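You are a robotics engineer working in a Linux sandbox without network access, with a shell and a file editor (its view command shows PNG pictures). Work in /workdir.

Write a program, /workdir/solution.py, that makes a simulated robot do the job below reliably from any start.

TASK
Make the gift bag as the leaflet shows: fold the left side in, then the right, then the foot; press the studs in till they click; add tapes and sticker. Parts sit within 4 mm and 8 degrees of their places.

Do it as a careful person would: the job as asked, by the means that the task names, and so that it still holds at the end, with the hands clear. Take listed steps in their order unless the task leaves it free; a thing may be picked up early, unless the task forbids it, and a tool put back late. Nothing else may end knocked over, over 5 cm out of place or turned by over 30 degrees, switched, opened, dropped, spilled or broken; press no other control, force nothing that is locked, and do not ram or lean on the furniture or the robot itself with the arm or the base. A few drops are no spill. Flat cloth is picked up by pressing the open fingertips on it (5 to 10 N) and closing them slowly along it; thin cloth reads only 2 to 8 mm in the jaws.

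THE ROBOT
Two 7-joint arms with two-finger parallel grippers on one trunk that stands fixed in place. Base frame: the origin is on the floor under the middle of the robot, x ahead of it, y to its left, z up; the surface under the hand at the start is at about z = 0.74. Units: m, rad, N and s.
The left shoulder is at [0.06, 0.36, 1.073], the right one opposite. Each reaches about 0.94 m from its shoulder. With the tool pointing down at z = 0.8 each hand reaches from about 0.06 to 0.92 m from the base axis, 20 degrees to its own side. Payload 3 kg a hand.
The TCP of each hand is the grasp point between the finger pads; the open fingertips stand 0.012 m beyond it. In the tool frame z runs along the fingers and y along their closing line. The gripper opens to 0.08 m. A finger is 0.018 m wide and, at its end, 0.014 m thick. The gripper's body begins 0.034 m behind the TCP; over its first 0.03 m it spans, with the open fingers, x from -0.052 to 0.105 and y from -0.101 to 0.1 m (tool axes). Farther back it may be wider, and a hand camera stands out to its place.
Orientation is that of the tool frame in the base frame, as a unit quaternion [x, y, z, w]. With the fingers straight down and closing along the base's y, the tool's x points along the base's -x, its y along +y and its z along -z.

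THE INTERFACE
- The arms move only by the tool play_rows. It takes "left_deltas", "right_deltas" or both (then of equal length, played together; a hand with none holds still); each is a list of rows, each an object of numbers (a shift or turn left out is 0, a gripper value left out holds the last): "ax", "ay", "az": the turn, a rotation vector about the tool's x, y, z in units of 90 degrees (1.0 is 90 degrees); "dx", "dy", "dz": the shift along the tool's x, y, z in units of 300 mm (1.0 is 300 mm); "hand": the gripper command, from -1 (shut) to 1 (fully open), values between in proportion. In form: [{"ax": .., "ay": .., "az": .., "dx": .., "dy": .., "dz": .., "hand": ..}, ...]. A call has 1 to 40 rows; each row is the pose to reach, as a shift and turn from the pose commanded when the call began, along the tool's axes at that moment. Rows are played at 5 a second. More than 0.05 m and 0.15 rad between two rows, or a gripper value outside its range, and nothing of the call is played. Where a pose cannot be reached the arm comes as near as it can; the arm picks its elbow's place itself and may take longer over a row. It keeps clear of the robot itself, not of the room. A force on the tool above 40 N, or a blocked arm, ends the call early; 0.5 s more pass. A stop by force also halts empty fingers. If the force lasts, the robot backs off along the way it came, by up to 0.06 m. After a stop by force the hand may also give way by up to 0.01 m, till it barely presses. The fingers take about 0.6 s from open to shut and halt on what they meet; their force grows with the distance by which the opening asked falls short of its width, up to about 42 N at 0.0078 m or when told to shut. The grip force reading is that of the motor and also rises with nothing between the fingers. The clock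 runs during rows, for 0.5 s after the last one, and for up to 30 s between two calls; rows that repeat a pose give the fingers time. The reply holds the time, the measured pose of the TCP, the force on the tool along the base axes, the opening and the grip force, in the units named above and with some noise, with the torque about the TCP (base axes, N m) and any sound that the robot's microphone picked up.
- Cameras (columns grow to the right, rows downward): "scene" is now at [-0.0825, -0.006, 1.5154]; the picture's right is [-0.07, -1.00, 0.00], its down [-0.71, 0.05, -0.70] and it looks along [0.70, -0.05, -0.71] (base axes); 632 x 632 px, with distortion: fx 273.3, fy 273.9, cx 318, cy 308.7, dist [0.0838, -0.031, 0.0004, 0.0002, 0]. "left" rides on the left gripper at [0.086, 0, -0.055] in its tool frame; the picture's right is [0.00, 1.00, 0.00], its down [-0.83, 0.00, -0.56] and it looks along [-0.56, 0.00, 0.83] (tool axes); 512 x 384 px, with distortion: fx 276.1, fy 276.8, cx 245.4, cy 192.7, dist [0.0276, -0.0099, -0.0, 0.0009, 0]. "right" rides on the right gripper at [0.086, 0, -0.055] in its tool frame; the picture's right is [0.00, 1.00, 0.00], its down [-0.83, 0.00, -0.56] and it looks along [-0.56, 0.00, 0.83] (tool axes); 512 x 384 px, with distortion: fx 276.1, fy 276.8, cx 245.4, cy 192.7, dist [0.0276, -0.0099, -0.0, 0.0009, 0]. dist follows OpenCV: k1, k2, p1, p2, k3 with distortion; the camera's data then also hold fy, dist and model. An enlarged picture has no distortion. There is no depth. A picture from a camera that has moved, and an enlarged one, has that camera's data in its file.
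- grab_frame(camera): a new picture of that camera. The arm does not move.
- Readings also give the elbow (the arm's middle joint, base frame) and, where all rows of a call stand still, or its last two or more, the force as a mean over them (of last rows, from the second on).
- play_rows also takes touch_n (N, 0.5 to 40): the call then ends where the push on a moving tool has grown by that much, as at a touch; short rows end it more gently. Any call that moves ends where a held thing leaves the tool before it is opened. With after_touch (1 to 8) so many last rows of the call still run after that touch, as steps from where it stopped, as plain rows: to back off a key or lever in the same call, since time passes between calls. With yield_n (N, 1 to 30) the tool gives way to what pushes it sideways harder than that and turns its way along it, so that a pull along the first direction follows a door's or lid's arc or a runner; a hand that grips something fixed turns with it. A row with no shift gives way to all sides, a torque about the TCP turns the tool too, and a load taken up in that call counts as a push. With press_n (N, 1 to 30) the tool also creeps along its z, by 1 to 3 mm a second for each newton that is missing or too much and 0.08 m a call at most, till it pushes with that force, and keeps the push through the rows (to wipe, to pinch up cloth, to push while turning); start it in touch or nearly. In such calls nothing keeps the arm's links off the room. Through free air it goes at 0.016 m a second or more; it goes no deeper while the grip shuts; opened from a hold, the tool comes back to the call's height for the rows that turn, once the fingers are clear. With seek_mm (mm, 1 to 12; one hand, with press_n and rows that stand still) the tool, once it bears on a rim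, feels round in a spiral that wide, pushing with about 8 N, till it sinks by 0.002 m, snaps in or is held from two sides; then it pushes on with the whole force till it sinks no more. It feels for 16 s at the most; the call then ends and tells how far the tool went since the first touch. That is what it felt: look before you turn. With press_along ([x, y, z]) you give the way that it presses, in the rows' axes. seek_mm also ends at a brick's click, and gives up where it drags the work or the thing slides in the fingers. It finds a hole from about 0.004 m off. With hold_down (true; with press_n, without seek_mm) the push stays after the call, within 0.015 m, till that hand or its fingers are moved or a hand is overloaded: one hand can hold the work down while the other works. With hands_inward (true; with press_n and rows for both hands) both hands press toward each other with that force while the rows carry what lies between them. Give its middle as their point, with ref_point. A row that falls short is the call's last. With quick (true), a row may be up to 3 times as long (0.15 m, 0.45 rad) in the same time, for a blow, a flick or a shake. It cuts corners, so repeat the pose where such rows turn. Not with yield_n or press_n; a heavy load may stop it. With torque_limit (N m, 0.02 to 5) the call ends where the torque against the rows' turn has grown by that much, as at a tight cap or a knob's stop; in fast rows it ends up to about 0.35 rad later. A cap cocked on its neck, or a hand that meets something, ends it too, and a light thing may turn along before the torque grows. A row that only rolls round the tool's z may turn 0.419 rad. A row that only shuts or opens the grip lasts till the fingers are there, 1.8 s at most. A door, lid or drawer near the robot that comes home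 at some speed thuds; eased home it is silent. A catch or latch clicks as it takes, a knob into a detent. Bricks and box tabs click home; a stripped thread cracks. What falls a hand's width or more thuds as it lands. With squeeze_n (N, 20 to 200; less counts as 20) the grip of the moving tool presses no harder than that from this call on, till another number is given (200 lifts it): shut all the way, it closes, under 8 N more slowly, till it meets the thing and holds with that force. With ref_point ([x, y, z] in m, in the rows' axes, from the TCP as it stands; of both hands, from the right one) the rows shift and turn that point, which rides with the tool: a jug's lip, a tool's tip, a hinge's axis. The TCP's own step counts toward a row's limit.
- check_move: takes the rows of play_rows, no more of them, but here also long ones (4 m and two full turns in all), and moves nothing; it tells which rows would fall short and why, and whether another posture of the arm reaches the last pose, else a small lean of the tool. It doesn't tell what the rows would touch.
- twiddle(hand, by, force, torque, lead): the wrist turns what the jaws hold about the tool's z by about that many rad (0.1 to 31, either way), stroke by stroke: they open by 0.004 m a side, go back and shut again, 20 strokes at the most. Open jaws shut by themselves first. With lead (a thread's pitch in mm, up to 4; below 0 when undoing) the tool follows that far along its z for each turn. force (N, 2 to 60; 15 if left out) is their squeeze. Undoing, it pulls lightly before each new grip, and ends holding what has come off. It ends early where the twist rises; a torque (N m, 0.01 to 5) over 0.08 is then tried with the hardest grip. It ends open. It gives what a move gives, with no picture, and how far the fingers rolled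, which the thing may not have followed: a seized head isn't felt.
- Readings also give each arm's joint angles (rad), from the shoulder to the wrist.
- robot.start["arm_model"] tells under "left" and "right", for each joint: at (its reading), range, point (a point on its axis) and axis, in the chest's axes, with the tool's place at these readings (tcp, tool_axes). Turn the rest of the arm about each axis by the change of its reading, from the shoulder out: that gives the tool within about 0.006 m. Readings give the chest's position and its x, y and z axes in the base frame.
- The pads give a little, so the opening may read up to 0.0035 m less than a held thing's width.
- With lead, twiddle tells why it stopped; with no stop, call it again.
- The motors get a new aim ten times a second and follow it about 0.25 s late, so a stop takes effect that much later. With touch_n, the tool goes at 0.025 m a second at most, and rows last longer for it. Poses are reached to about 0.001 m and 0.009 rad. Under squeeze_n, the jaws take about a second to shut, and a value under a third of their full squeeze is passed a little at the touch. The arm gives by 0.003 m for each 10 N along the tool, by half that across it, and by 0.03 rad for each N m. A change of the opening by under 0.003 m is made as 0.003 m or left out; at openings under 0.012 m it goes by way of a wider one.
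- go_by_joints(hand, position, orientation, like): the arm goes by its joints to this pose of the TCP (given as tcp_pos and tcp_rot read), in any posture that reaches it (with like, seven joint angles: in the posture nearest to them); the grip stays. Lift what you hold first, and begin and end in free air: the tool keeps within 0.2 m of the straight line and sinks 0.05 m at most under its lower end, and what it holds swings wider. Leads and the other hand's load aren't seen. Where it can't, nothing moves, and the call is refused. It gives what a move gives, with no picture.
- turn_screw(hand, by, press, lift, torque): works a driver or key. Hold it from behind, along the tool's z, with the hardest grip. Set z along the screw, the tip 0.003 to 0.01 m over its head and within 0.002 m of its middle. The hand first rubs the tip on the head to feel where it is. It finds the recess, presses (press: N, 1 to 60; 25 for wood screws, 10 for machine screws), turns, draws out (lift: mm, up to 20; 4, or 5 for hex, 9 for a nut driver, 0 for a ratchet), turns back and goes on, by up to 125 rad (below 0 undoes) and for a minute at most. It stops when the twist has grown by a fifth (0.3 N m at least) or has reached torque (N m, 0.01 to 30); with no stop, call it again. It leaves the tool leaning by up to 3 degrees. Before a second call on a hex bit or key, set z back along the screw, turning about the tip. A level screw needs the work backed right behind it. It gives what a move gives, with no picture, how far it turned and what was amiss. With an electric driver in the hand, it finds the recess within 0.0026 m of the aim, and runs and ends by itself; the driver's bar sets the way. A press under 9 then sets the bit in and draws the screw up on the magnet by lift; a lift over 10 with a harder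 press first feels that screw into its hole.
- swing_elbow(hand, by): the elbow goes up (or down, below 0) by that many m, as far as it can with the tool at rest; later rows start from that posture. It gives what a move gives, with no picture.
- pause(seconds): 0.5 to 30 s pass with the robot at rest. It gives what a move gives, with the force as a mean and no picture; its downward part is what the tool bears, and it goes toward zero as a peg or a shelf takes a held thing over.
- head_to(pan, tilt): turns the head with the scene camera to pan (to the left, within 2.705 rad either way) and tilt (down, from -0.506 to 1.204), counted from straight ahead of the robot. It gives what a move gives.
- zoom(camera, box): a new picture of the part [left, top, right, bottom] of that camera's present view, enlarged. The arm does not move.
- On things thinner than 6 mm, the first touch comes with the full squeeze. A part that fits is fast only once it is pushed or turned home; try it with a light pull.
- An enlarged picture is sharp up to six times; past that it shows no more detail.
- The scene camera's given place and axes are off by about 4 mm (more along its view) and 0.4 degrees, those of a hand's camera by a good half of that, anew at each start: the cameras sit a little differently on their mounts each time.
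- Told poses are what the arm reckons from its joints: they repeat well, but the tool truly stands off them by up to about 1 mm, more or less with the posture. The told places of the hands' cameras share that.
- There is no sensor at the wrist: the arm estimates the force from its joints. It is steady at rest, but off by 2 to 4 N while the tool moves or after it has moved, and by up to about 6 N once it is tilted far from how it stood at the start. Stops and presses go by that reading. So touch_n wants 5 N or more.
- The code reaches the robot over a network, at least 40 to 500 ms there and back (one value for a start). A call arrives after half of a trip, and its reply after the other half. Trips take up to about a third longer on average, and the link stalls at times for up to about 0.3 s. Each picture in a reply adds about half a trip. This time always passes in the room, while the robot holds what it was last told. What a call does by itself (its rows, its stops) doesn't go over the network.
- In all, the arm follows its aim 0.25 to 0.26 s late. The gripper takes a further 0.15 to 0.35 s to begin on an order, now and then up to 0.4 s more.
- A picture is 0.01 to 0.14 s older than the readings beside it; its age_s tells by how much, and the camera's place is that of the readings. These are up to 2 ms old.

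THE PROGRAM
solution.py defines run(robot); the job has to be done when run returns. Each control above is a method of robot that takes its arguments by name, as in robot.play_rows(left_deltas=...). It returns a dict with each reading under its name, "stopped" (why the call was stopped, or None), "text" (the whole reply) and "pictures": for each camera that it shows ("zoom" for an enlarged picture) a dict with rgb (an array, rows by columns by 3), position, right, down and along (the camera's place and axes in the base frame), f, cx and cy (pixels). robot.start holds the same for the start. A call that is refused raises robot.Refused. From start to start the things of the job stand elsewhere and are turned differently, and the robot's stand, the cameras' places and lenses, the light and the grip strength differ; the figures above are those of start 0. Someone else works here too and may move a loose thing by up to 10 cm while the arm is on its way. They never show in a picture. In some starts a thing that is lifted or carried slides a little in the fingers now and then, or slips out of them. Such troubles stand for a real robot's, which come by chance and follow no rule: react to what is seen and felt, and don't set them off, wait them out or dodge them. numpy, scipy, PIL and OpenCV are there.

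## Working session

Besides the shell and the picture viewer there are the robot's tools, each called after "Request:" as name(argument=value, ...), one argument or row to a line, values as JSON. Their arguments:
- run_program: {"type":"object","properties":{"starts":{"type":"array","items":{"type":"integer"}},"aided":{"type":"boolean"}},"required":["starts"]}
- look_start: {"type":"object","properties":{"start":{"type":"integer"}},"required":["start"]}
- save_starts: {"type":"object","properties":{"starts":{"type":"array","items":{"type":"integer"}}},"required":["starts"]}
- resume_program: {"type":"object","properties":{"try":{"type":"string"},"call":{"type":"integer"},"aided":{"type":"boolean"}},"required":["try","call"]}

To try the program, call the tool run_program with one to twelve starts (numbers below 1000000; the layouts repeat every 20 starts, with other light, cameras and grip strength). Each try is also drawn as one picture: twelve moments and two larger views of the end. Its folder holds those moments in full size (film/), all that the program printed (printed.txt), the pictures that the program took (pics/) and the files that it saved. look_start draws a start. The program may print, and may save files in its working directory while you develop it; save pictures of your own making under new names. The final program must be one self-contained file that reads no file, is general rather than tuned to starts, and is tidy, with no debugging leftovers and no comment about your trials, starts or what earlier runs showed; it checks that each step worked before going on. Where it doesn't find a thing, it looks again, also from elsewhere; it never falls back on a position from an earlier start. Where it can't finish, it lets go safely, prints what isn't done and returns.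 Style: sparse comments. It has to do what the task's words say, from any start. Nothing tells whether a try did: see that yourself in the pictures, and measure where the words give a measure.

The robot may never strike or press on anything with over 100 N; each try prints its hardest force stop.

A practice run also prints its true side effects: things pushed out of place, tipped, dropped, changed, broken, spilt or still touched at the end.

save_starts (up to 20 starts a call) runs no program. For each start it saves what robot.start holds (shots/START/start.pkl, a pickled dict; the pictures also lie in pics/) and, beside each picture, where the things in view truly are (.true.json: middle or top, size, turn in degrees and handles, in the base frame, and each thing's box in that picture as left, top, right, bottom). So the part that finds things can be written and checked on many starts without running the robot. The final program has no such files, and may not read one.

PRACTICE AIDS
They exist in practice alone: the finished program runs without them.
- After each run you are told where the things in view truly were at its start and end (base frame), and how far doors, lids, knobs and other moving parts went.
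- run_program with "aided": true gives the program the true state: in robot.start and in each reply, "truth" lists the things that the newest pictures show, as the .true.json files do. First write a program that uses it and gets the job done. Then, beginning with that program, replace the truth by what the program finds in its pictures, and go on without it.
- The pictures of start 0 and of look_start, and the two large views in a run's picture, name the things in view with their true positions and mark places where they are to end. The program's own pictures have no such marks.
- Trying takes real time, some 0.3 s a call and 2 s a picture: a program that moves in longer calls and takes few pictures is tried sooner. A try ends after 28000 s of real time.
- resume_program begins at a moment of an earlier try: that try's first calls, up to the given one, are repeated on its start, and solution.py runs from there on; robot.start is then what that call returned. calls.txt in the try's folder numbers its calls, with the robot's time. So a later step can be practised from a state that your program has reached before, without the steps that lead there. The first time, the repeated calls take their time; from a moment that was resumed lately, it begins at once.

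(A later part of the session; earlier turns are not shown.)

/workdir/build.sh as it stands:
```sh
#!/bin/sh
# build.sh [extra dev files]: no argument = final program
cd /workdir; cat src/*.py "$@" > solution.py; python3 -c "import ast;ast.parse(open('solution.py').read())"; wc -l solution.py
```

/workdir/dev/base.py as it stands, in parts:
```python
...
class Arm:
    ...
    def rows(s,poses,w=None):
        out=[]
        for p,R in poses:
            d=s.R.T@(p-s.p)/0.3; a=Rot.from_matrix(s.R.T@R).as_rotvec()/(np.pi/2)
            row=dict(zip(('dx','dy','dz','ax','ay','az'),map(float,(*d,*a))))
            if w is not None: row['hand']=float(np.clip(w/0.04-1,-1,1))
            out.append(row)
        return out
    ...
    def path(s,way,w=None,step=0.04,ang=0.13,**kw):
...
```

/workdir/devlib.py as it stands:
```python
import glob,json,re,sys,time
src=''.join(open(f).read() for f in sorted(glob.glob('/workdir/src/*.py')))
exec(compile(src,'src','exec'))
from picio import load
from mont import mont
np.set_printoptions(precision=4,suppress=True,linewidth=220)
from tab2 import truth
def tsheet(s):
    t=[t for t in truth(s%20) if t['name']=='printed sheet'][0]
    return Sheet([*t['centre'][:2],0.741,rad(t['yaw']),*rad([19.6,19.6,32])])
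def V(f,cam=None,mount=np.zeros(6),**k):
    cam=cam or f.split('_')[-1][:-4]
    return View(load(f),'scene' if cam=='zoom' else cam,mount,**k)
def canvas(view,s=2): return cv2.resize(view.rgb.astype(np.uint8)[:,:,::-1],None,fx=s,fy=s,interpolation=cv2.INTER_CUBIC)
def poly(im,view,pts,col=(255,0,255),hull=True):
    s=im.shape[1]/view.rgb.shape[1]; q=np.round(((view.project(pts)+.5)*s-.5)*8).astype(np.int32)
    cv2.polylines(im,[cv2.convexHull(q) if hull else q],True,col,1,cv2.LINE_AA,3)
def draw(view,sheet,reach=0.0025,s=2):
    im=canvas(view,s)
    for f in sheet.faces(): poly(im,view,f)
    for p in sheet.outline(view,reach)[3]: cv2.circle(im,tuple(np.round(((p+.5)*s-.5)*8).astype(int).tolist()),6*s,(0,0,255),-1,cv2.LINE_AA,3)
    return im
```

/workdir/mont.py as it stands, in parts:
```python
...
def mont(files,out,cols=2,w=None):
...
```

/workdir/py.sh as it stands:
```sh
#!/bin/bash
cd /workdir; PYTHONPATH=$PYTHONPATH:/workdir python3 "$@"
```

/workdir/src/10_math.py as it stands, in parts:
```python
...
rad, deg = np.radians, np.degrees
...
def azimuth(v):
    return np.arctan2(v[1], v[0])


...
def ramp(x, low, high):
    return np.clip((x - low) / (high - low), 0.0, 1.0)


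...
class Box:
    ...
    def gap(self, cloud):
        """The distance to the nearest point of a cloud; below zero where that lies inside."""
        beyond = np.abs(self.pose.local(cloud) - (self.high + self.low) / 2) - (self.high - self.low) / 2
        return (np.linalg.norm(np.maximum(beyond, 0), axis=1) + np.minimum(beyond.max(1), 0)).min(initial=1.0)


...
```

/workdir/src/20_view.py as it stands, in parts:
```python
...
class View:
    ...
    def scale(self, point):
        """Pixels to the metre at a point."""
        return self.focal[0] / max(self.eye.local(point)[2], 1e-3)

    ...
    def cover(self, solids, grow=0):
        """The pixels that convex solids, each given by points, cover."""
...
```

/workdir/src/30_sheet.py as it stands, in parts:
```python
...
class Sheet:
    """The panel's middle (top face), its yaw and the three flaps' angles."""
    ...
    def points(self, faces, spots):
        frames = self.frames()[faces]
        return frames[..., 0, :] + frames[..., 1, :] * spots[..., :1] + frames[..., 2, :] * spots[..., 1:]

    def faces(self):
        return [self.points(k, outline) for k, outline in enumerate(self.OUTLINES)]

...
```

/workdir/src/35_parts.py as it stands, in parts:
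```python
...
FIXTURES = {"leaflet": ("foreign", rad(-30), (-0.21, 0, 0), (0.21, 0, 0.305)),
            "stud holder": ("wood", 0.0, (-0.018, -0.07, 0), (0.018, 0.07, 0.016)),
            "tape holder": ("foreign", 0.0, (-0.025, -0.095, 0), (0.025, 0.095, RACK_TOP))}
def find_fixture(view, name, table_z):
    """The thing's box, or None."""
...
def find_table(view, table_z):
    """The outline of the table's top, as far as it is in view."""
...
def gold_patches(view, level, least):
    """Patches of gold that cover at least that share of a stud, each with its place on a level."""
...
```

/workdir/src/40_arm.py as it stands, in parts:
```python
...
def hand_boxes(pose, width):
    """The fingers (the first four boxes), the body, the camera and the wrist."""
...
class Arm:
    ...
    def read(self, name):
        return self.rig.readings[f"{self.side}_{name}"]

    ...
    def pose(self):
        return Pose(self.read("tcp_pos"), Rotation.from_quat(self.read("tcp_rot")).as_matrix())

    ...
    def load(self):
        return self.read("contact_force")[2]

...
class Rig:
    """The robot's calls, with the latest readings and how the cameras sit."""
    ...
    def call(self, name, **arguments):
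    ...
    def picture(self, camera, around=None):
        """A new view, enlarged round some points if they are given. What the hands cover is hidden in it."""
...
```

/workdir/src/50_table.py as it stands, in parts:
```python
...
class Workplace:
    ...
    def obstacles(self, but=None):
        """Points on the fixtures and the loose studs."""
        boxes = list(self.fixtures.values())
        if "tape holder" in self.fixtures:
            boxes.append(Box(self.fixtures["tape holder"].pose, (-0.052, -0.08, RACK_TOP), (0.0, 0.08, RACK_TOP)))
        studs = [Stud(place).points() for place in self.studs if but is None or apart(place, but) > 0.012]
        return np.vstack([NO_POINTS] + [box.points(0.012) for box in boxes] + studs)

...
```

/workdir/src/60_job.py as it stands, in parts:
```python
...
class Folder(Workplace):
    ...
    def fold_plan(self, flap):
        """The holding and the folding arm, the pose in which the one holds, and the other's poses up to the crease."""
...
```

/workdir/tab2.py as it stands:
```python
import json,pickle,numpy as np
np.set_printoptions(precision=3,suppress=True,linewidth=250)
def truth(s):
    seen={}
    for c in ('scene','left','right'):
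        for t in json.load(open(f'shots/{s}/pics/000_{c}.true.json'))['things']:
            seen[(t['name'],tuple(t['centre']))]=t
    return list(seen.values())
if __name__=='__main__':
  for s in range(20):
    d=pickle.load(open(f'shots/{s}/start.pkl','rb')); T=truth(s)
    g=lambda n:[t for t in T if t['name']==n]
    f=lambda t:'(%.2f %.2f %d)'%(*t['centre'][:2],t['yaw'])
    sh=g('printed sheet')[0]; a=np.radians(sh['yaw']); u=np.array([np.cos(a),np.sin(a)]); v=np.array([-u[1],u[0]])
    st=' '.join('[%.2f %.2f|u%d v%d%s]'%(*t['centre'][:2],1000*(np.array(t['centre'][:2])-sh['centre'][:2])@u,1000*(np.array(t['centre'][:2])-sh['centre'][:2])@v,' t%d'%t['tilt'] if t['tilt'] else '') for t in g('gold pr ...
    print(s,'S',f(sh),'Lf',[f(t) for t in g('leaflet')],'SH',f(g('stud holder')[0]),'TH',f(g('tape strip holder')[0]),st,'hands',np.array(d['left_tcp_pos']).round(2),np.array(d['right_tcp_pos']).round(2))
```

```bash
cd /workdir; cat runs/028_start44/log.txt | cut -c1-220 | head -90; cat runs/028_start44/printed.txt | head -30
```

```text
   0     0 >attempt finding the sheet
   5     4  survey S(0.556 0.035 -88) err [-6.  -8.2 -0. ] 0.3 ang [20. 21. 32.] true ['', '', ''] studs [[478, 305], [654, 224], [636, 342]] fix 3
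  19    34  calibrate S(0.562 0.043 -88) err [ 0.4 -0.4 -0.1] 0.3 ang [20. 20. 32.] true ['19.7', '19.7', '32.0'] mounts {'left': [-0.49, -0.15, 0.54, -1.23, -2.9, 0.47], 'right': [-0.54, -1.08, 1.73, 1.72, 3.9, 2.58], '
  19    34 >attempt folding the left side
  22    39  survey S(0.562 0.043 -88) err [-0.1 -0.5 -0.1] 0.3 ang [20. 20. 32.] true ['', '', ''] studs [[484, 314], [660, 232], [642, 350]] fix 3
  30    63 >recover 
  33    68  survey S(0.562 0.042 -88) err [-0.2 -0.7 -0.1] 0.3 ang [20. 20. 32.] true ['', '', ''] studs [[484, 314], [660, 232], [642, 350]] fix 3
  35    68  survey S(0.562 0.042 -88) err [-0.1 -0.5 -0.1] 0.3 ang [20. 20. 32.] true ['', '', ''] studs [[484, 314], [660, 232], [642, 351]] fix 3
  43    95 >recover 
  46   100  survey S(0.562 0.042 -88) err [-0.  -0.6 -0.1] 0.3 ang [20. 20. 32.] true ['', '', ''] studs [[484, 314], [660, 232], [642, 351]] fix 3
  48   100  survey S(0.562 0.042 -88) err [-0.1 -0.5 -0.1] 0.3 ang [20. 20. 32.] true ['', '', ''] studs [[484, 314], [660, 232], [642, 350]] fix 3
  56   127 >recover 
  59   132  survey S(0.562 0.042 -88) err [-0.1 -0.6 -0.1] 0.3 ang [20. 20. 32.] true ['', '', ''] studs [[484, 314], [660, 232], [642, 351]] fix 3
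  61   132  survey S(0.562 0.042 -88) err [-0.  -0.6 -0.1] 0.3 ang [20. 20. 32.] true ['', '', ''] studs [[484, 314], [660, 232], [642, 351]] fix 3
  69   158 >recover 
  72   164  survey S(0.562 0.043 -88) err [ 0.1 -0.4 -0.2] 0.3 ang [20. 20. 32.] true ['', '', ''] studs [] fix 3
  74   164  survey S(0.562 0.043 -88) err [ 0.2 -0.4 -0.2] 0.3 ang [20. 20. 32.] true ['', '', ''] studs [] fix 3
  74   164 >fold 0
  74   164  free_shift [ -50. -110.   -0.] cost 0.121 room -0.089
  74   164 >drag [ -50. -110.   -0.]
  76   174  refit S(0.563 0.043 -88) err [ 0.8 -0.1 -0.1] 0.3 ang [20. 20. 32.] true ['19.7', '19.7', '32.0']
  79   179  press left want 15 load 14.8 depth 5.5 sunk -0.4
  84   188  survey S(0.516 -0.066 -90) err [-0.6 -0.3 -0.1] 0.3 ang [19. 19. 32.] true ['', '', ''] studs [[660, 232]] fix 3
  84   188  free_shift [0. 0. 0.] cost 0.000 room 0.030
  86   196  refit S(0.517 -0.067 -90) err [ 0.2 -1.4 -0.2] 0.2 ang [19. 19. 29.] true ['18.7', '19.1', '32.0']
  90   202  press right want 14 load 14.3 depth 5.0 sunk 0.0
  91   202  refit S(0.517 -0.065 -90) err [-0.3  0.9 -0.1] 0.4 ang [19. 19. 30.] true ['18.7', '19.1', '32.0']
  96   214  press left want 25 load 23.0 depth 8.5 sunk -0.0
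 104   225  survey S(0.517 -0.066 -90) err [-0.6 -0.4 -0.1] 0.3 ang [172.  19.  32.] true ['', '', ''] studs [[661, 233], [642, 349]] fix 3
 104   225 >attempt folding the right side
 106   225  survey S(0.518 -0.066 -90) err [-0.4 -0.3 -0.1] 0.3 ang [173.  19.  32.] true ['', '', ''] studs [[660, 233], [642, 349]] fix 3
 106   225 >fold 1
 106   225  free_shift [0. 0. 0.] cost 0.000 room 0.030
 108   235  refit S(0.518 -0.065 -90) err [-0.3  0.6 -0.1] 0.3 ang [173.  19.  32.] true ['173.8', '19.1', '32.0']
 112   241  press left want 14 load 12.7 depth 4.6 sunk -0.2
 113   241  refit S(0.518 -0.067 -90) err [ 0.  -1.1 -0.1] 0.2 ang [173.  19.  31.] true ['180.3', '19.1', '32.0']
 119   255  press right want 25 load 25.2 depth 9.9 sunk -0.3
 127   266  survey S(0.519 -0.066 -90) err [ 0.9  0.2 -0.1] 0.3 ang [175. 174.  31.] true ['', '', ''] studs [[661, 233], [643, 349]] fix 3
 127   266 >attempt folding the foot
 129   266  survey S(0.519 -0.066 -90) err [ 0.9  0.1 -0.1] 0.3 ang [175. 174.  31.] true ['', '', ''] studs [[660, 232], [642, 349]] fix 3
 129   266 >fold 2
 129   266  free_shift [0. 0. 0.] cost 0.000 room 0.032
 131   280  refit S(0.519 -0.067 -90) err [ 0.8 -0.7 -0.1] 0.4 ang [175. 174.  30.] true ['175.1', '173.8', '32.0']
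 135   286  press right want 14 load 16.2 depth 5.1 sunk -0.5
 136   286  refit S(0.518 -0.065 -90) err [-1.3  0.8 -0.1] 0.5 ang [175. 174.  32.] true ['180.1', '180.3', '32.0']
 141   297  press left want 25 load 23.9 depth 7.6 sunk -0.9
 149   310  survey S(0.521 -0.067 -89) err [ 1.9 -1.  -0.1] 0.7 ang [180. 180.  70.] true ['', '', ''] studs [[484, 313], [660, 233], [642, 350]] fix 3
 153   324  refit S(0.520 -0.066 -90) err [ 0.7 -0.5 -0. ] 0.4 ang [179. 179. 100.] true ['179.3', '179.4', '166.3']
 153   324 >fold 2
 153   324  free_shift [0. 0. 0.] cost 0.000 room 0.032
 155   333  refit S(0.519 -0.067 -90) err [ 0.3 -1.2 -0. ] 0.3 ang [179. 179. 100.] true ['179.3', '179.4', '166.3']
 159   339  press right want 14 load 13.6 depth 5.0 sunk -0.6
 160   339  refit S(0.520 -0.066 -90) err [ 0.9 -0.1 -0. ] 0.4 ang [179. 179. 101.] true ['180.1', '180.3', '166.3']
 166   351  press left want 25 load 25.0 depth 8.0 sunk -0.8
 174   365  survey S(0.522 -0.068 -89) err [ 3.3 -0.6 -0. ] 0.7 ang [180. 180.  71.] true ['', '', ''] studs [[484, 314], [660, 233], [642, 350]] fix 3
 178   378  refit S(0.520 -0.067 -89) err [1.2 0.  0. ] 0.5 ang [179. 179. 100.] true ['179.3', '179.4', '166.3']
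 178   378 >fold 2
 178   378  free_shift [0. 0. 0.] cost 0.000 room 0.034
 180   386  refit S(0.520 -0.068 -90) err [ 0.9 -0.9  0. ] 0.4 ang [179. 179. 101.] true ['179.3', '179.4', '166.3']
 184   392  press right want 14 load 12.4 depth 4.7 sunk -0.2
 185   392  refit S(0.520 -0.067 -89) err [1.4 0.4 0. ] -0.4 ang [179. 179. 101.] true ['180.1', '180.3', '166.3']
 190   403  press left want 25 load 25.0 depth 8.1 sunk -0.9
 198   416  survey S(0.522 -0.068 -89) err [ 2.3 -0.2  0. ] -0.0 ang [180. 180.  91.] true ['', '', ''] studs [[484, 314], [660, 233], [642, 350]] fix 3
 202   430  refit S(0.521 -0.068 -89) err [1.2 0.2 0.1] -0.4 ang [179. 179. 100.] true ['179.3', '179.4', '166.4']
 202   430 >recover 
 205   434  survey S(0.522 -0.068 -89) err [ 2.  -0.2  0.1] -0.1 ang [180. 180. 101.] true ['', '', ''] studs [[484, 314], [660, 233], [642, 350]] fix 3
 207   434  survey S(0.522 -0.068 -89) err [ 2.1 -0.1  0.1] -0.1 ang [180. 180. 102.] true ['', '', ''] studs [[484, 314], [660, 233], [642, 350]] fix 3
 211   449  refit S(0.521 -0.068 -89) err [1.  0.4 0.1] -0.4 ang [179. 179. 100.] true ['179.3', '179.4', '166.4']
 211   449 >fold 2
 211   449  free_shift [0. 0. 0.] cost 0.000 room 0.035
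 213   458  refit S(0.521 -0.069 -89) err [ 0.9 -0.5  0.1] -0.4 ang [179. 180. 101.] true ['179.3', '179.4', '166.4']
 216   463  press right want 14 load 12.0 depth 3.6 sunk -0.3
 217   463  refit S(0.521 -0.067 -89) err [1.  0.8 0.1] -0.3 ang [179. 179. 101.] true ['180.1', '180.3', '166.4']
 222   473  press left want 25 load 25.4 depth 8.0 sunk -1.0
 230   487  survey S(0.523 -0.069 -89) err [ 3.  -0.   0.1] -0.1 ang [180. 180.  71.] true ['', '', ''] studs [[484, 314], [642, 350], [660, 233]] fix 3
 234   500  refit S(0.521 -0.068 -89) err [1.3 0.8 0.2] -0.2 ang [179. 179. 100.] true ['179.3', '179.4', '166.6']
 234   500 >fold 2
 234   500  free_shift [0. 0. 0.] cost 0.000 room 0.036
 236   508  refit S(0.521 -0.069 -89) err [ 0.8 -0.3  0.2] -0.3 ang [179. 180. 101.] true ['179.3', '179.4', '166.6']
 240   514  press right want 14 load 14.1 depth 4.5 sunk -0.1
 241   514  refit S(0.521 -0.068 -89) err [1.2 0.2 0.2] -0.2 ang [179. 180. 101.] true ['180.1', '180.3', '166.6']
 246   525  press left want 25 load 24.0 depth 8.1 sunk -0.8
 254   538  survey S(0.524 -0.070 -89) err [ 3.  -0.6  0.2] 0.0 ang [180. 180.  61.] true ['', '', ''] studs [[483, 314], [642, 350], [660, 233]] fix 3
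 254   538 >fold 2
 254   538  free_shift [0. 0. 0.] cost 0.000 room 0.038
 256   547  refit S(0.521 -0.070 -89) err [ 0.5 -1.5  0.2] -0.2 ang [180. 180.  61.] true ['179.3', '179.4', '166.4']
 260   553  press right want 14 load 15.7 depth 4.7 sunk -0.2
 261   553  refit S(0.521 -0.069 -89) err [0.4 0.3 0.2] -0.1 ang [180. 179.  61.] true ['180.1', '180.3', '166.4']
 266   564  press left want 25 load 24.0 depth 8.4 sunk -0.8
 274   577  survey S(0.524 -0.071 -89) err [ 2.  -0.6  0.2] 0.1 ang [180. 180. 101.] true ['', '', ''] studs [[484, 314], [642, 350], [660, 232]] fix 3
folding the left side: the stud isn't to be seen there
folding the left side: the stud isn't to be seen there
folding the left side: the stud isn't to be seen there
folding the left side: the stud isn't to be seen there
folding the foot: the flap springs back
folding the foot: the flap springs back
folding the foot: the flap springs back
folding the foot: the flap springs back
folding the foot: the flap springs back
Not done: folding the foot; stud 1; stud 2; stud 3; the first tape; the second tape; the sticker
```

View /workdir/runs/028_start44/film.png

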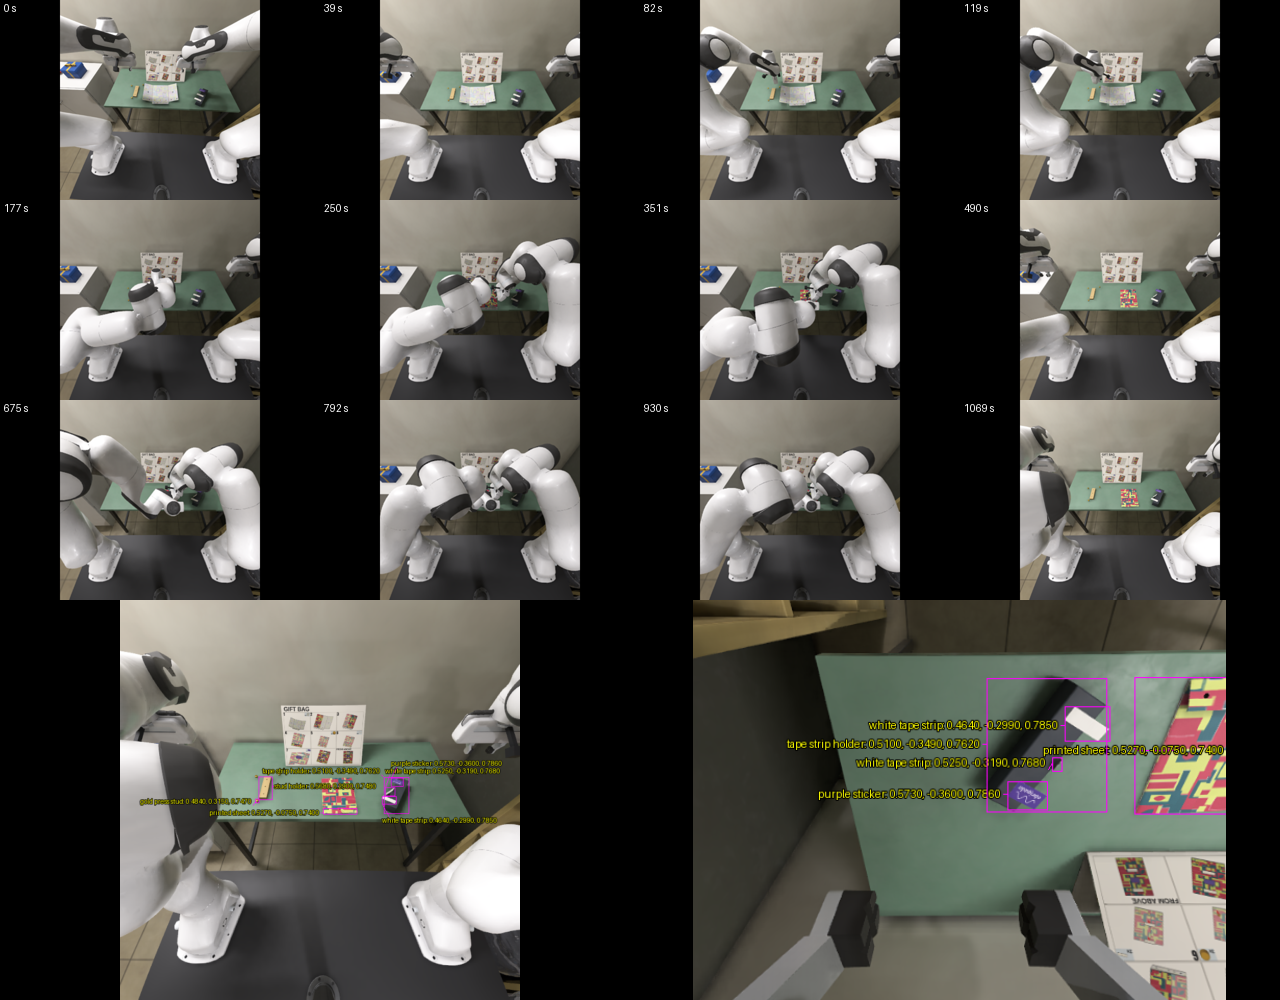

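```bash
cd /workdir; ls runs/028_start44/pics | grep png | head -150 | tr '\n' ' '; sed -n 84,150p runs/028_start44/calls.txt | cut -c1-110; cat picio.py mont.py
```

```text
000_left.png 000_right.png 000_scene.png 003_scene.png 004_zoom.png 005_zoom.png 006_zoom.png 009_left.png 011_left.png 014_left.png 018_right.png 020_right.png 023_right.png 026_zoom.png 027_zoom.png 030_zoom.png 032_zoom.png 035_zoom.png 038_zoom.png 041_zoom.png 042_zoom.png 043_zoom.png 044_zoom.png 047_zoom.png 050_zoom.png 053_zoom.png 056_zoom.png 059_zoom.png 060_zoom.png 061_zoom.png 062_zoom.png 065_zoom.png 068_zoom.png 070_zoom.png 074_zoom.png 076_zoom.png 077_zoom.png 079_zoom.png 080_zoom.png 082_zoom.png 085_zoom.png 087_zoom.png 090_zoom.png 092_zoom.png 093_zoom.png 094_zoom.png 096_zoom.png 098_left.png 107_zoom.png 108_zoom.png 110_right.png 116_left.png 130_zoom.png 131_zoom.png 132_zoom.png 133_zoom.png 135_left.png 141_right.png 156_zoom.png 157_zoom.png 158_zoom.png 159_zoom.png 161_right.png 167_left.png 180_zoom.png 181_zoom.png 184_left.png 186_left.png 189_right.png 194_left.png 208_zoom.png 209_zoom.png 212_left.png 214_left.png 216_right.png 222_left.png 235_zoom.png 236_zoom.png 238_left.png 240_left.png 242_zoom.png 243_zoom.png 244_zoom.png 245_zoom.png 248_left.png 250_left.png 252_right.png 256_left.png 269_zoom.png 270_zoom.png 273_left.png 275_left.png 277_right.png 282_left.png 295_zoom.png 296_zoom.png 299_right.png 304_left.png 317_zoom.png 318_zoom.png 320_left.png 322_left.png 324_zoom.png 325_zoom.png 326_zoom.png 327_zoom.png 329_left.png 332_left.png 334_right.png 339_left.png 353_zoom.png 354_zoom.png 356_left.png 358_left.png 360_right.png 365_left.png 379_zoom.png 380_zoom.png 382_right.png 388_left.png 401_zoom.png 402_zoom.png 404_left.png 407_left.png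 409_zoom.png 410_zoom.png 411_zoom.png 412_zoom.png 414_left.png 416_left.png 418_right.png 423_left.png 437_zoom.png 438_zoom.png 440_left.png 442_left.png 444_right.png 450_left.png 462_zoom.png 463_zoom.png 465_right.png 470_left.png 483_zoom.png 484_zoom.png 485_zoom.png 486_zoom.png 487_zoom.png 488_zoom.png 490_right.png 495_left.png 84 191.4 s zoom
85 195.9 s play_rows
86 196.3 s grab_frame
87 197.9 s play_rows
88 199.1 s play_rows
89 200.9 s play_rows
90 201.9 s play_rows
91 202.3 s grab_frame
92 203.7 s play_rows
93 210.5 s play_rows
94 211.5 s play_rows
95 213.5 s play_rows
96 214.5 s play_rows
97 216.3 s pause
98 217.5 s play_rows
99 218.9 s play_rows
100 220.1 s play_rows
101 221.5 s play_rows
102 225.1 s play_rows
103 225.4 s zoom
104 228.3 s zoom
105 228.8 s zoom
106 231.3 s zoom
107 235.2 s play_rows
108 235.5 s grab_frame
109 237.1 s play_rows
110 238.3 s play_rows
111 240.1 s play_rows
112 241.1 s play_rows
113 241.5 s grab_frame
114 242.9 s play_rows
115 249.7 s play_rows
116 250.8 s play_rows
117 252.8 s play_rows
118 253.9 s play_rows
119 254.9 s play_rows
120 256.8 s pause
121 257.9 s play_rows
122 259.4 s play_rows
123 260.6 s play_rows
124 262.7 s play_rows
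125 266.4 s play_rows
126 266.6 s zoom
127 269.4 s zoom
128 270.0 s zoom
129 272.5 s zoom
130 280.1 s play_rows
131 280.4 s grab_frame
132 282.1 s play_rows
133 283.2 s play_rows
134 285.0 s play_rows
135 286.0 s play_rows
136 286.4 s grab_frame
137 287.7 s play_rows
138 292.5 s play_rows
139 293.5 s play_rows
140 295.6 s play_rows
141 296.6 s play_rows
142 298.4 s pause
143 299.5 s play_rows
144 300.9 s play_rows
145 302.2 s play_rows
146 303.6 s play_rows
147 309.6 s play_rows
148 310.0 s zoom
149 313.0 s zoom
150 318.4 s play_rows
import json,cv2,numpy as np
def load(path):
    j=json.load(open(path[:-4]+'.json'))
    p={k:(np.array(v) if isinstance(v,list) else v) for k,v in j.items()}
    p['rgb']=cv2.imread(path)[:,:,::-1].copy(); return p
import sys,cv2,numpy as np
def mont(files,out,cols=2,w=None):
    ims=[cv2.imread(f) if isinstance(f,str) else f for f in files]
    if w: ims=[cv2.resize(i,(w,int(i.shape[0]*w/i.shape[1])),interpolation=cv2.INTER_AREA if w<i.shape[1] else cv2.INTER_CUBIC) for i in ims]
    H=max(i.shape[0] for i in ims);W=max(i.shape[1] for i in ims)
    rows=(len(ims)+cols-1)//cols
    o=np.zeros((rows*H,cols*W,3),np.uint8)
    for k,i in enumerate(ims):
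        o[k//cols*H:k//cols*H+i.shape[0],k%cols*W:k%cols*W+i.shape[1]]=i
    cv2.imwrite(out,o)
if __name__=='__main__':
    mont(sys.argv[4:],sys.argv[1],int(sys.argv[2]),int(sys.argv[3]) or None)
```

```bash
cd /workdir/runs/028_start44/pics; python3 - <<'E'
import cv2,sys
sys.path.insert(0,'/workdir')
from mont import mont
ims=[]
for n in ('096','107','130','156','180','208'):
    im=cv2.imread(n+'_zoom.png'); h,w=im.shape[:2]; print(im.shape)
    ims.append(im[int(h*.35):int(h*.8),int(w*.35):int(w*.85)])
mont(ims,'/tmp/a.png',3,420)
E
```

```text
(632, 632, 3)
(632, 632, 3)
(632, 632, 3)
(632, 632, 3)
(632, 632, 3)
(632, 632, 3)
```

View /tmp/a.png

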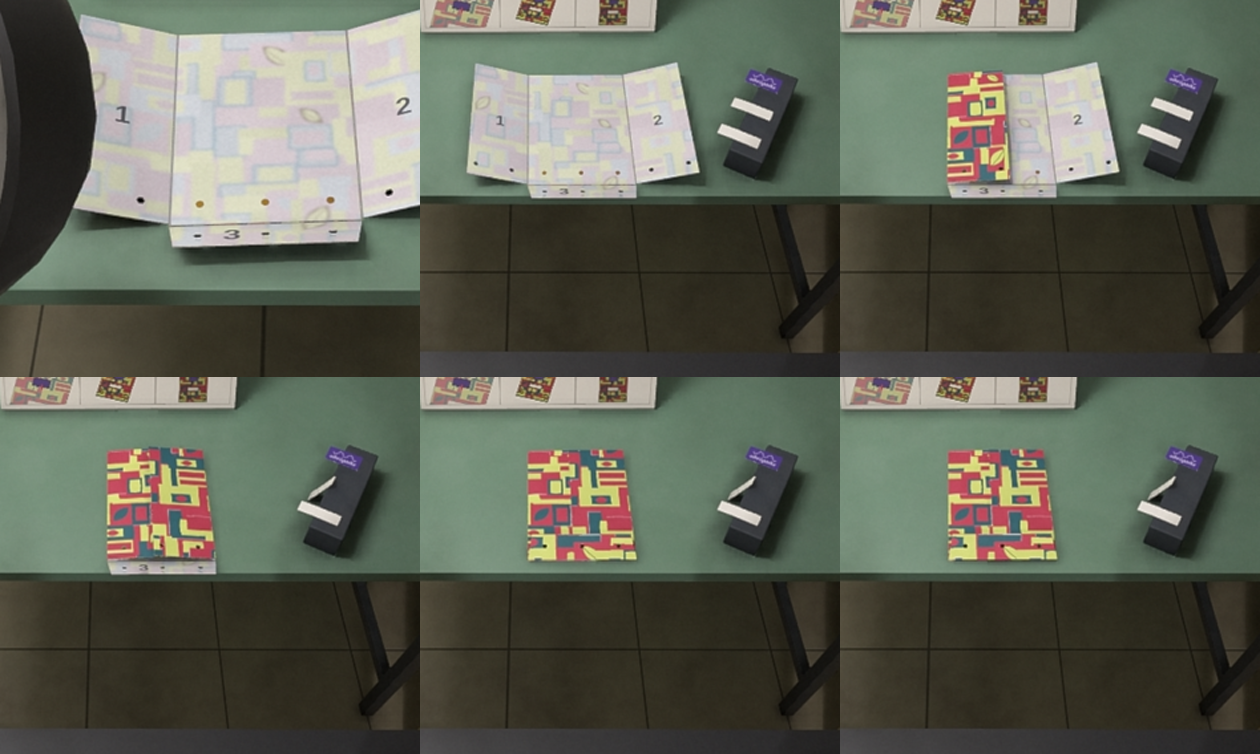

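```bash
cd /workdir; cat > /tmp/e.py <<'E'
from devlib import *
log=open('runs/028_start44/log.txt').read().splitlines()
m=eval([l for l in log if 'calibrate' in l][0].split('mounts')[1]); m={k:np.array(v)/1e3 for k,v in m.items()}
print(m)
d='runs/028_start44/pics/'
ims=[]
for n in ('076','092','094','107','132'):
    v=V(d+n+'_zoom.png',mount=m['scene'])
    tb=find_table(v,0.74)
    im=canvas(v,1); poly(im,v,tb)
    v.hidden = v.hidden | ~v.cover([tb],1)
    sh=Sheet([.518,-.066,.741,rad(-90),rad(173),rad(19),rad(32)]) if n=='132' else Sheet([.518,-.066,.741,rad(-90),rad(19),rad(19),rad(32)]) if n=='107' else tsheet(4)
    v.hidden|=v.cover(sh.faces(),2)
    fx={}
    for name in FIXTURES:
        b=find_fixture(v,name,.74); fx[name]=b
        if b: v.hidden|=v.cover([b.points()],1); poly(im,v,b.points(),(0,255,255)); print(n,name,b.pose.at,deg(azimuth(b.pose.axes[:,0])))
    ims.append(im)
class J(BagMaker):
    def __init__(s): 
        s.left,s.right='L','R'
j=J(); j.sheet=sh; j.fixtures=fx; j.studs=[]
class A: 
    def __init__(s,sign): s.sign=sign
j.left,j.right=A(1),A(-1)
h,f,hold,sweep=j.fold_plan(1)
cl=j.obstacles()
for p in sweep: print(p.at,[round(b.gap(cl),3) for b in hand_boxes(p,.05)])
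ims.append(cv2.imread(d+'141_right.png'))
mont(ims,'/tmp/a.png',3,480)
E
./py.sh /tmp/e.py
```

```text
{'left': array([-0.   , -0.   ,  0.001, -0.001, -0.003,  0.   ]), 'right': array([-0.001, -0.001,  0.002,  0.002,  0.004,  0.003]), 'scene': array([-0.002, -0.008,  0.001, -0.003, -0.005,  0.001])}
076 leaflet [ 0.732 -0.002  0.74 ] -89.99999999999999
076 stud holder [0.57 0.29 0.74] -89.99999999999999
076 tape holder [ 0.506 -0.346  0.74 ] -118.94944649082055
092 tape holder [ 0.506 -0.346  0.74 ] -118.94944649082055
094 tape holder [ 0.506 -0.346  0.74 ] -118.94944649082055
107 leaflet [ 0.732 -0.002  0.74 ] -89.99999999999999
107 tape holder [0.53  0.296 0.74 ] -89.99999999999999
132 leaflet [ 0.732 -0.002  0.74 ] -89.99999999999999
132 stud holder [0.57 0.29 0.74] -89.99999999999999
132 tape holder [0.68 0.43 0.74] -66.47857472620831
[ 0.538 -0.264  0.762] [np.float64(0.223), np.float64(0.228), np.float64(0.161), np.float64(0.155), np.float64(0.123), np.float64(0.179), np.float64(0.201)]
[ 0.538 -0.241  0.762] [np.float64(0.22), np.float64(0.224), np.float64(0.157), np.float64(0.149), np.float64(0.115), np.float64(0.173), np.float64(0.193)]
[ 0.538 -0.231  0.781] [np.float64(0.221), np.float64(0.226), np.float64(0.158), np.float64(0.153), np.float64(0.12), np.float64(0.177), np.float64(0.198)]
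[ 0.538 -0.213  0.801] [np.float64(0.224), np.float64(0.229), np.float64(0.162), np.float64(0.157), np.float64(0.124), np.float64(0.183), np.float64(0.202)]
[ 0.538 -0.182  0.809] [np.float64(0.226), np.float64(0.231), np.float64(0.164), np.float64(0.159), np.float64(0.12), np.float64(0.186), np.float64(0.196)]
[ 0.538 -0.16   0.803] [np.float64(0.224), np.float64(0.229), np.float64(0.162), np.float64(0.157), np.float64(0.116), np.float64(0.183), np.float64(0.185)]
[ 0.538 -0.145  0.79 ] [np.float64(0.222), np.float64(0.225), np.float64(0.159), np.float64(0.152), np.float64(0.109), np.float64(0.177), np.float64(0.175)]
[ 0.538 -0.138  0.774] [np.float64(0.22), np.float64(0.222), np.float64(0.156), np.float64(0.147), np.float64(0.102), np.float64(0.171), np.float64(0.166)]
[ 0.538 -0.136  0.765] [np.float64(0.219), np.float64(0.221), np.float64(0.155), np.float64(0.145), np.float64(0.098), np.float64(0.168), np.float64(0.16)]
[ 0.538 -0.136  0.763] [np.float64(0.219), np.float64(0.221), np.float64(0.155), np.float64(0.145), np.float64(0.098), np.float64(0.167), np.float64(0.16)]
[ 0.538 -0.14   0.758] [np.float64(0.219), np.float64(0.22), np.float64(0.155), np.float64(0.144), np.float64(0.096), np.float64(0.166), np.float64(0.158)]
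```

View /tmp/a.png

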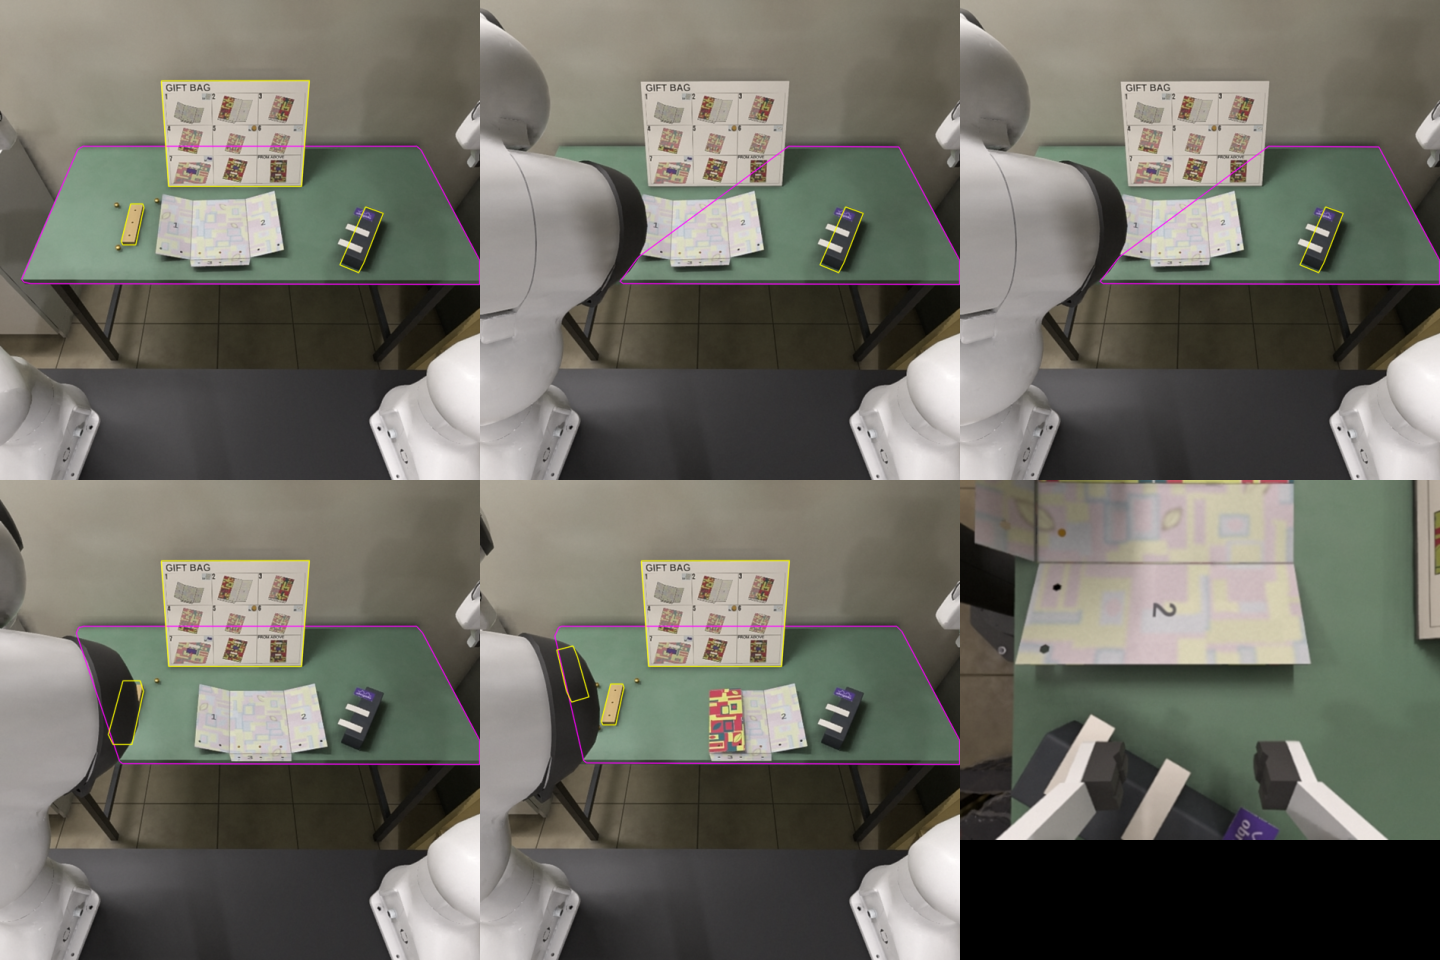

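```bash
cd /workdir; cat > /tmp/x.py <<'E'
def run(robot):
    rig=Rig(robot)
    def show(t): print(t,np.round(rig.readings['left_joint angles'],2),np.round(rig.readings['left_elbow'],3),np.round(rig.left.pose.at,3),np.round(rig.readings['right_joint angles'],2),np.round(rig.readings['right_elbow'],3),rig.readings['clock'])
    show('0')
    r=rig.call('swing_elbow',hand='left',by=0.3); show('swing'); print(r['text'][:200])
    r=rig.call('swing_elbow',hand='right',by=0.3); show('swing')
    rig.picture('scene')
    r=rig.call('go_by_joints',hand='left',position=[.42,.48,1.1],orientation=[0,1,0,0],like=[0.3,-0.5,0,2.5,0,1.0,0.3]); show('joints'); print(r['text'][:200])
    rig.picture('scene')
    for j in robot.start['arm_model']['left']['joints'] if 'arm_model' in robot.start else []: print(j)
E
python3 - <<'E'
import pickle
d=pickle.load(open('/workdir/shots/4/start.pkl','rb'))
print(d['arm_model']['left'])
E
./build.sh /tmp/x.py; sed -n 66,75p runs/028_start44/calls.txt
```

```text
{'at': [0.14032, -0.3557, 0.14905, 2.4651, 0.06039, 1.0294, 0.24906], 'range': [[-2.86234, 2.86234], [-1.72788, 1.72788], [-2.86234, 2.86234], [0.10472, 3.03687], [-2.86234, 2.86234], [-0.57596, 3.12414], [-3.64774, 2.07694]], 'point': [[0.06, 0.36, 0.0], [0.06, 0.36, 0.0], [-0.0489, 0.3754, 0.2962], [0.0251, 0.3526, 0.3246], [0.3839, 0.2561, 0.1973], [0.3839, 0.2561, 0.1973], [0.4692, 0.2344, 0.0903]], 'axis': [[0.0, 0.0, -1.0], [0.1399, 0.9902, 0.0], [0.3448, -0.0487, -0.9374], [0.2763, 0.9597, 0.0517], [-0.8305, 0.2113, 0.5154], [0.2466, 0.9691, 0.0], [0.0, 0.0, 1.0]], 'slides': [False, False, False, False, False, False, False], 'tcp': [0.4692, 0.2344, -0.0097], 'tool_axes': [[-1.0, 0.0001, 0.0], [0.0001, 1.0, 0.0], [0.0, 0.0, -1.0]]}
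1420 solution.py
66 150.8 s play_rows
67 151.1 s zoom
68 158.2 s play_rows
69 158.5 s zoom
70 163.7 s play_rows
71 163.9 s zoom
72 166.4 s zoom
73 166.9 s zoom
74 169.2 s zoom
75 173.7 s play_rows
```

```bash
cd /workdir; cat > /tmp/e.py <<'E'
from devlib import *
m=np.array([-0.49,-0.15,0.54,-1.23,-2.9,0.47])/1e3
ims=[];rows=[[],[],[],[]]
fs=[('028_start44',n) for n in('030','032','035','038')]+[('024_start39',f[-12:-9]) for f in sorted(glob.glob('runs/024_start39/pics/*_zoom.png'))[1:]]
print(fs)
t0=V('runs/028_start44/pics/009_left.png').tint
t1=V('runs/024_start39/pics/000_left.png').tint
for r,n in fs[:14]:
    v=V(f'runs/{r}/pics/{n}_zoom.png','left',m,tint=t0 if r[2]=='8' else t1)
    p=gold_patches(v,.747,.2)
    if not p: print(n,'none'); continue
    pl,pa=min(p,key=lambda q:np.linalg.norm(q[1].mean(0)-v.rgb.shape[1::-1]/np.array(2))); c=pa.mean(0).astype(int); h=int(0.015*v.scale(pl))
    cr=lambda a:cv2.resize(cv2.getRectSubPix(a.astype(np.float32),(2*h,2*h),tuple(c.tolist())),(128,128))
    rows[0].append(cr(v.rgb)[:,:,::-1].astype(np.uint8))
    for k,a in enumerate((v.gold,ramp(v.warm,0,.5),ramp(v.green,-.3,.3))): rows[k+1].append(cv2.cvtColor((cr(a)*255).astype(np.uint8),cv2.COLOR_GRAY2BGR))
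    print(n,pl,h)
cv2.imwrite('/tmp/a.png',np.vstack([np.hstack(r) for r in rows]))
E
./py.sh /tmp/e.py
```

```text
[('028_start44', '030'), ('028_start44', '032'), ('028_start44', '035'), ('028_start44', '038'), ('024_start39', '010'), ('024_start39', '022'), ('024_start39', '034'), ('024_start39', '046'), ('024_start39', '050'), ('024_start39', '053'), ('024_start39', '068'), ('024_start39', '072'), ('024_start39', '085'), ('024_start39', '088')]
030 [0.663 0.234 0.747] 98
032 [0.662 0.232 0.747] 101
035 [0.662 0.237 0.747] 100
038 [0.659 0.233 0.747] 123
010 [0.579 0.006 0.747] 92
022 [0.451 0.069 0.747] 93
034 [0.451 0.07  0.747] 93
046 [0.451 0.07  0.747] 93
050 [ 0.523 -0.105  0.747] 92
053 [ 0.524 -0.104  0.747] 94
068 [0.451 0.332 0.747] 92
072 [0.451 0.333 0.747] 93
085 [0.448 0.32  0.747] 93
088 [0.449 0.321 0.747] 90
```

Request:
resume_program(
  try="028_start44",
  call=70,
  aided=true,
)

```text
start 44: the program crashed; ended at 164 s after 0 calls; force stops 0; side effects: none; picture: runs/029_start44/film.png
truly, at the start (base frame, m): printed sheet middle [0.562, 0.043, 0.74], turned -88.0 degrees; white tape strip middle [0.464, -0.299, 0.785], turned -120.0 degrees; white tape strip middle [0.516, -0.329, 0.785], turned -120.0 degrees; purple sticker middle [0.573, -0.36, 0.786], turned -120.0 degrees; gold press stud middle [0.484, 0.315, 0.747], turned 121.0 degrees; gold press stud middle [0.643, 0.352, 0.747], turned 152.0 degrees; gold press stud middle [0.661, 0.234, 0.747], turned -44.0 degrees; printed sheet right flap middle [0.569, -0.081, 0.756], turned to 19.7 degrees (shut 180.0, open 0.0); tape strip holder middle [0.51, -0.349, 0.762], turned -120.0 degrees; stud holder middle [0.568, 0.29, 0.748], turned -90.0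 degrees; printed sheet left flap middle [0.559, 0.166, 0.756], turned to 19.7 degrees (shut 180.0, open 0.0); printed sheet foot flap middle [0.435, 0.038, 0.751], turned to 32.0 degrees (shut 180.0, open 0.0); leaflet middle [0.826, -0.001, 0.873], turned -90.0 degrees
truly, at the end (base frame, m): printed sheet middle [0.562, 0.043, 0.74], turned -88.0 degrees; white tape strip middle [0.464, -0.299, 0.785], turned -120.0 degrees; white tape strip middle [0.516, -0.329, 0.785], turned -120.0 degrees; purple sticker middle [0.573, -0.36, 0.786], turned -120.0 degrees; gold press stud middle [0.484, 0.315, 0.747], turned 121.0 degrees; gold press stud middle [0.643, 0.352, 0.747], turned 152.0 degrees; gold press stud middle [0.661, 0.234, 0.747], turned -44.0 degrees; tape strip holder middle [0.51, -0.349, 0.762], turned -120.0 degrees; stud holder middle [0.568, 0.29, 0.748], turned -90.0 degrees
truly, parts that move: printed sheet right flap turns from 180 (shut) to 0 (open) degrees: 19.7 at the start, 19.7 to 19.7 on the way, 19.7 at the end; printed sheet left flap turns from 180 (shut) to 0 (open) degrees: 19.7 at the start, 19.7 to 19.7 on the way, 19.7 at the end; printed sheet foot flap turns from 180 (shut) to 0 (open) degrees: 32 at the start, 32 to 32 on the way, 32 at the end
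Traceback (most recent call last):
  File "solution.py", line 1412, in run
    rig=Rig(robot)
  File "solution.py", line 711, in __init__
    self.lenses = {camera: View(robot.start["pictures"][camera], camera, np.zeros(6)) for camera in self.mounts}
                                ~~~~~~~~~~~~~~~~~~~~~~~^^^^^^^^
KeyError: 'left'
```

View /tmp/a.png

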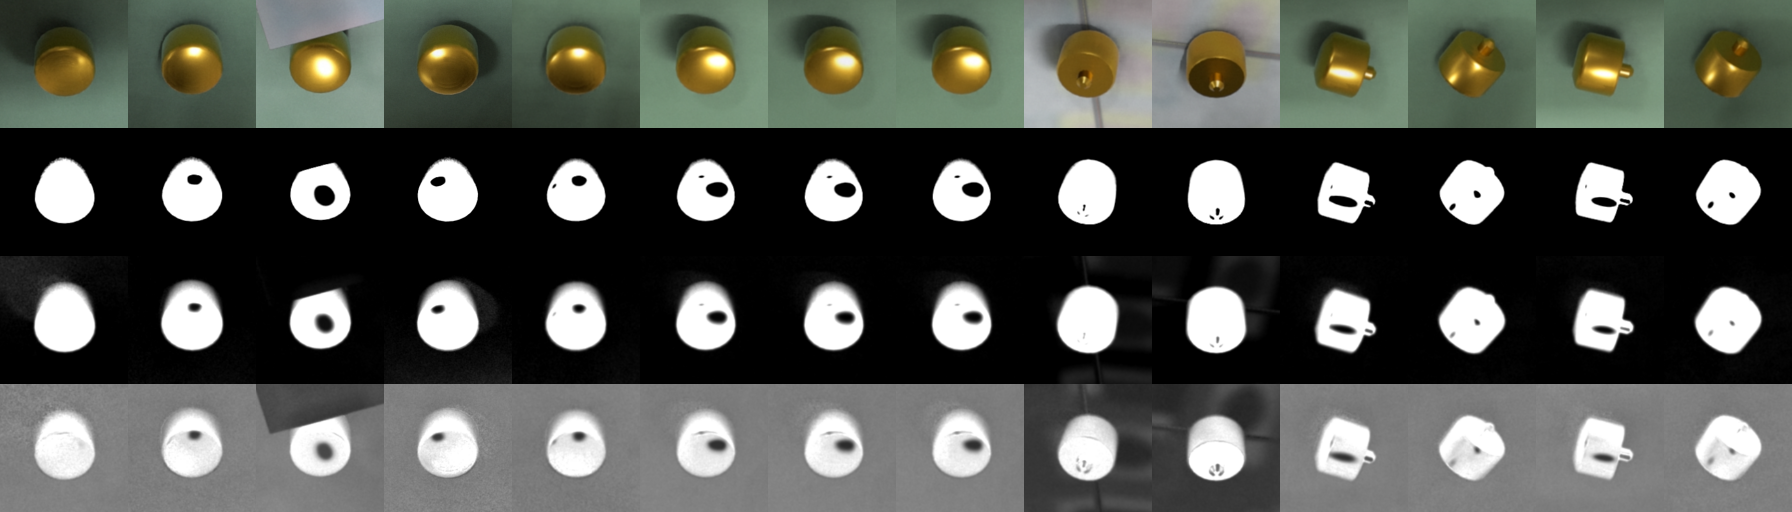

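```bash
cd /workdir; cat > dev/pre.py <<'E'

# ---- dev: make a resumed start look like a fresh one
def fresh(robot):
    if len(robot.start.get('pictures',{}))<3:
        s=dict(robot.start)
        if 'left_tcp_pos' not in s: s=dict(robot.pause(seconds=0.5))
        s['pictures']={c:robot.grab_frame(camera=c)['pictures'][c] for c in('left','right','scene')}
        robot.start=s
    return robot
E
sed -i 's/rig=Rig(robot)/rig=Rig(fresh(robot))/; /arm_model/d' /tmp/x.py; ./build.sh dev/pre.py /tmp/x.py
cat > /tmp/e.py <<'E'
from devlib import *
m=np.array([-0.49,-0.15,0.54,-1.23,-2.9,0.47])/1e3
fs=[('028_start44',n) for n in('030','032','035','038')]+[('024_start39',f[-12:-9]) for f in sorted(glob.glob('runs/024_start39/pics/*_zoom.png'))[1:]]
t0=V('runs/028_start44/pics/009_left.png').tint
t1=V('runs/024_start39/pics/000_left.png').tint
rows=[[],[],[]]
for r,n in [fs[i] for i in (0,1,2,3,4,5,8,9,10,11)]:
    v=V(f'runs/{r}/pics/{n}_zoom.png','left',m,tint=t0 if r[2]=='8' else t1)
    p=gold_patches(v,.747,.2)
    pl,pa=min(p,key=lambda q:np.linalg.norm(q[1].mean(0)-v.rgb.shape[1::-1]/np.array(2))); c=pa.mean(0).astype(int); h=int(0.013*v.scale(pl))
    cr=lambda a:cv2.resize(cv2.getRectSubPix(a.astype(np.float32),(2*h,2*h),tuple(c.tolist())),(180,180))
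    rows[0].append(np.clip(cr(v.rgb)[:,:,::-1]*1.5,0,255).astype(np.uint8))
    y=v.warm+0.6*v.green
    rows[1].append(cv2.applyColorMap((ramp(cr(y),-0.1,.5)*255).astype(np.uint8),cv2.COLORMAP_TURBO))
    rows[2].append(cv2.applyColorMap((ramp(cr(y),0.08,.2)*255).astype(np.uint8),cv2.COLORMAP_BONE))
cv2.imwrite('/tmp/a.png',np.vstack([np.hstack(r) for r in rows]))
E
./py.sh /tmp/e.py
```

```text
1428 solution.py
```

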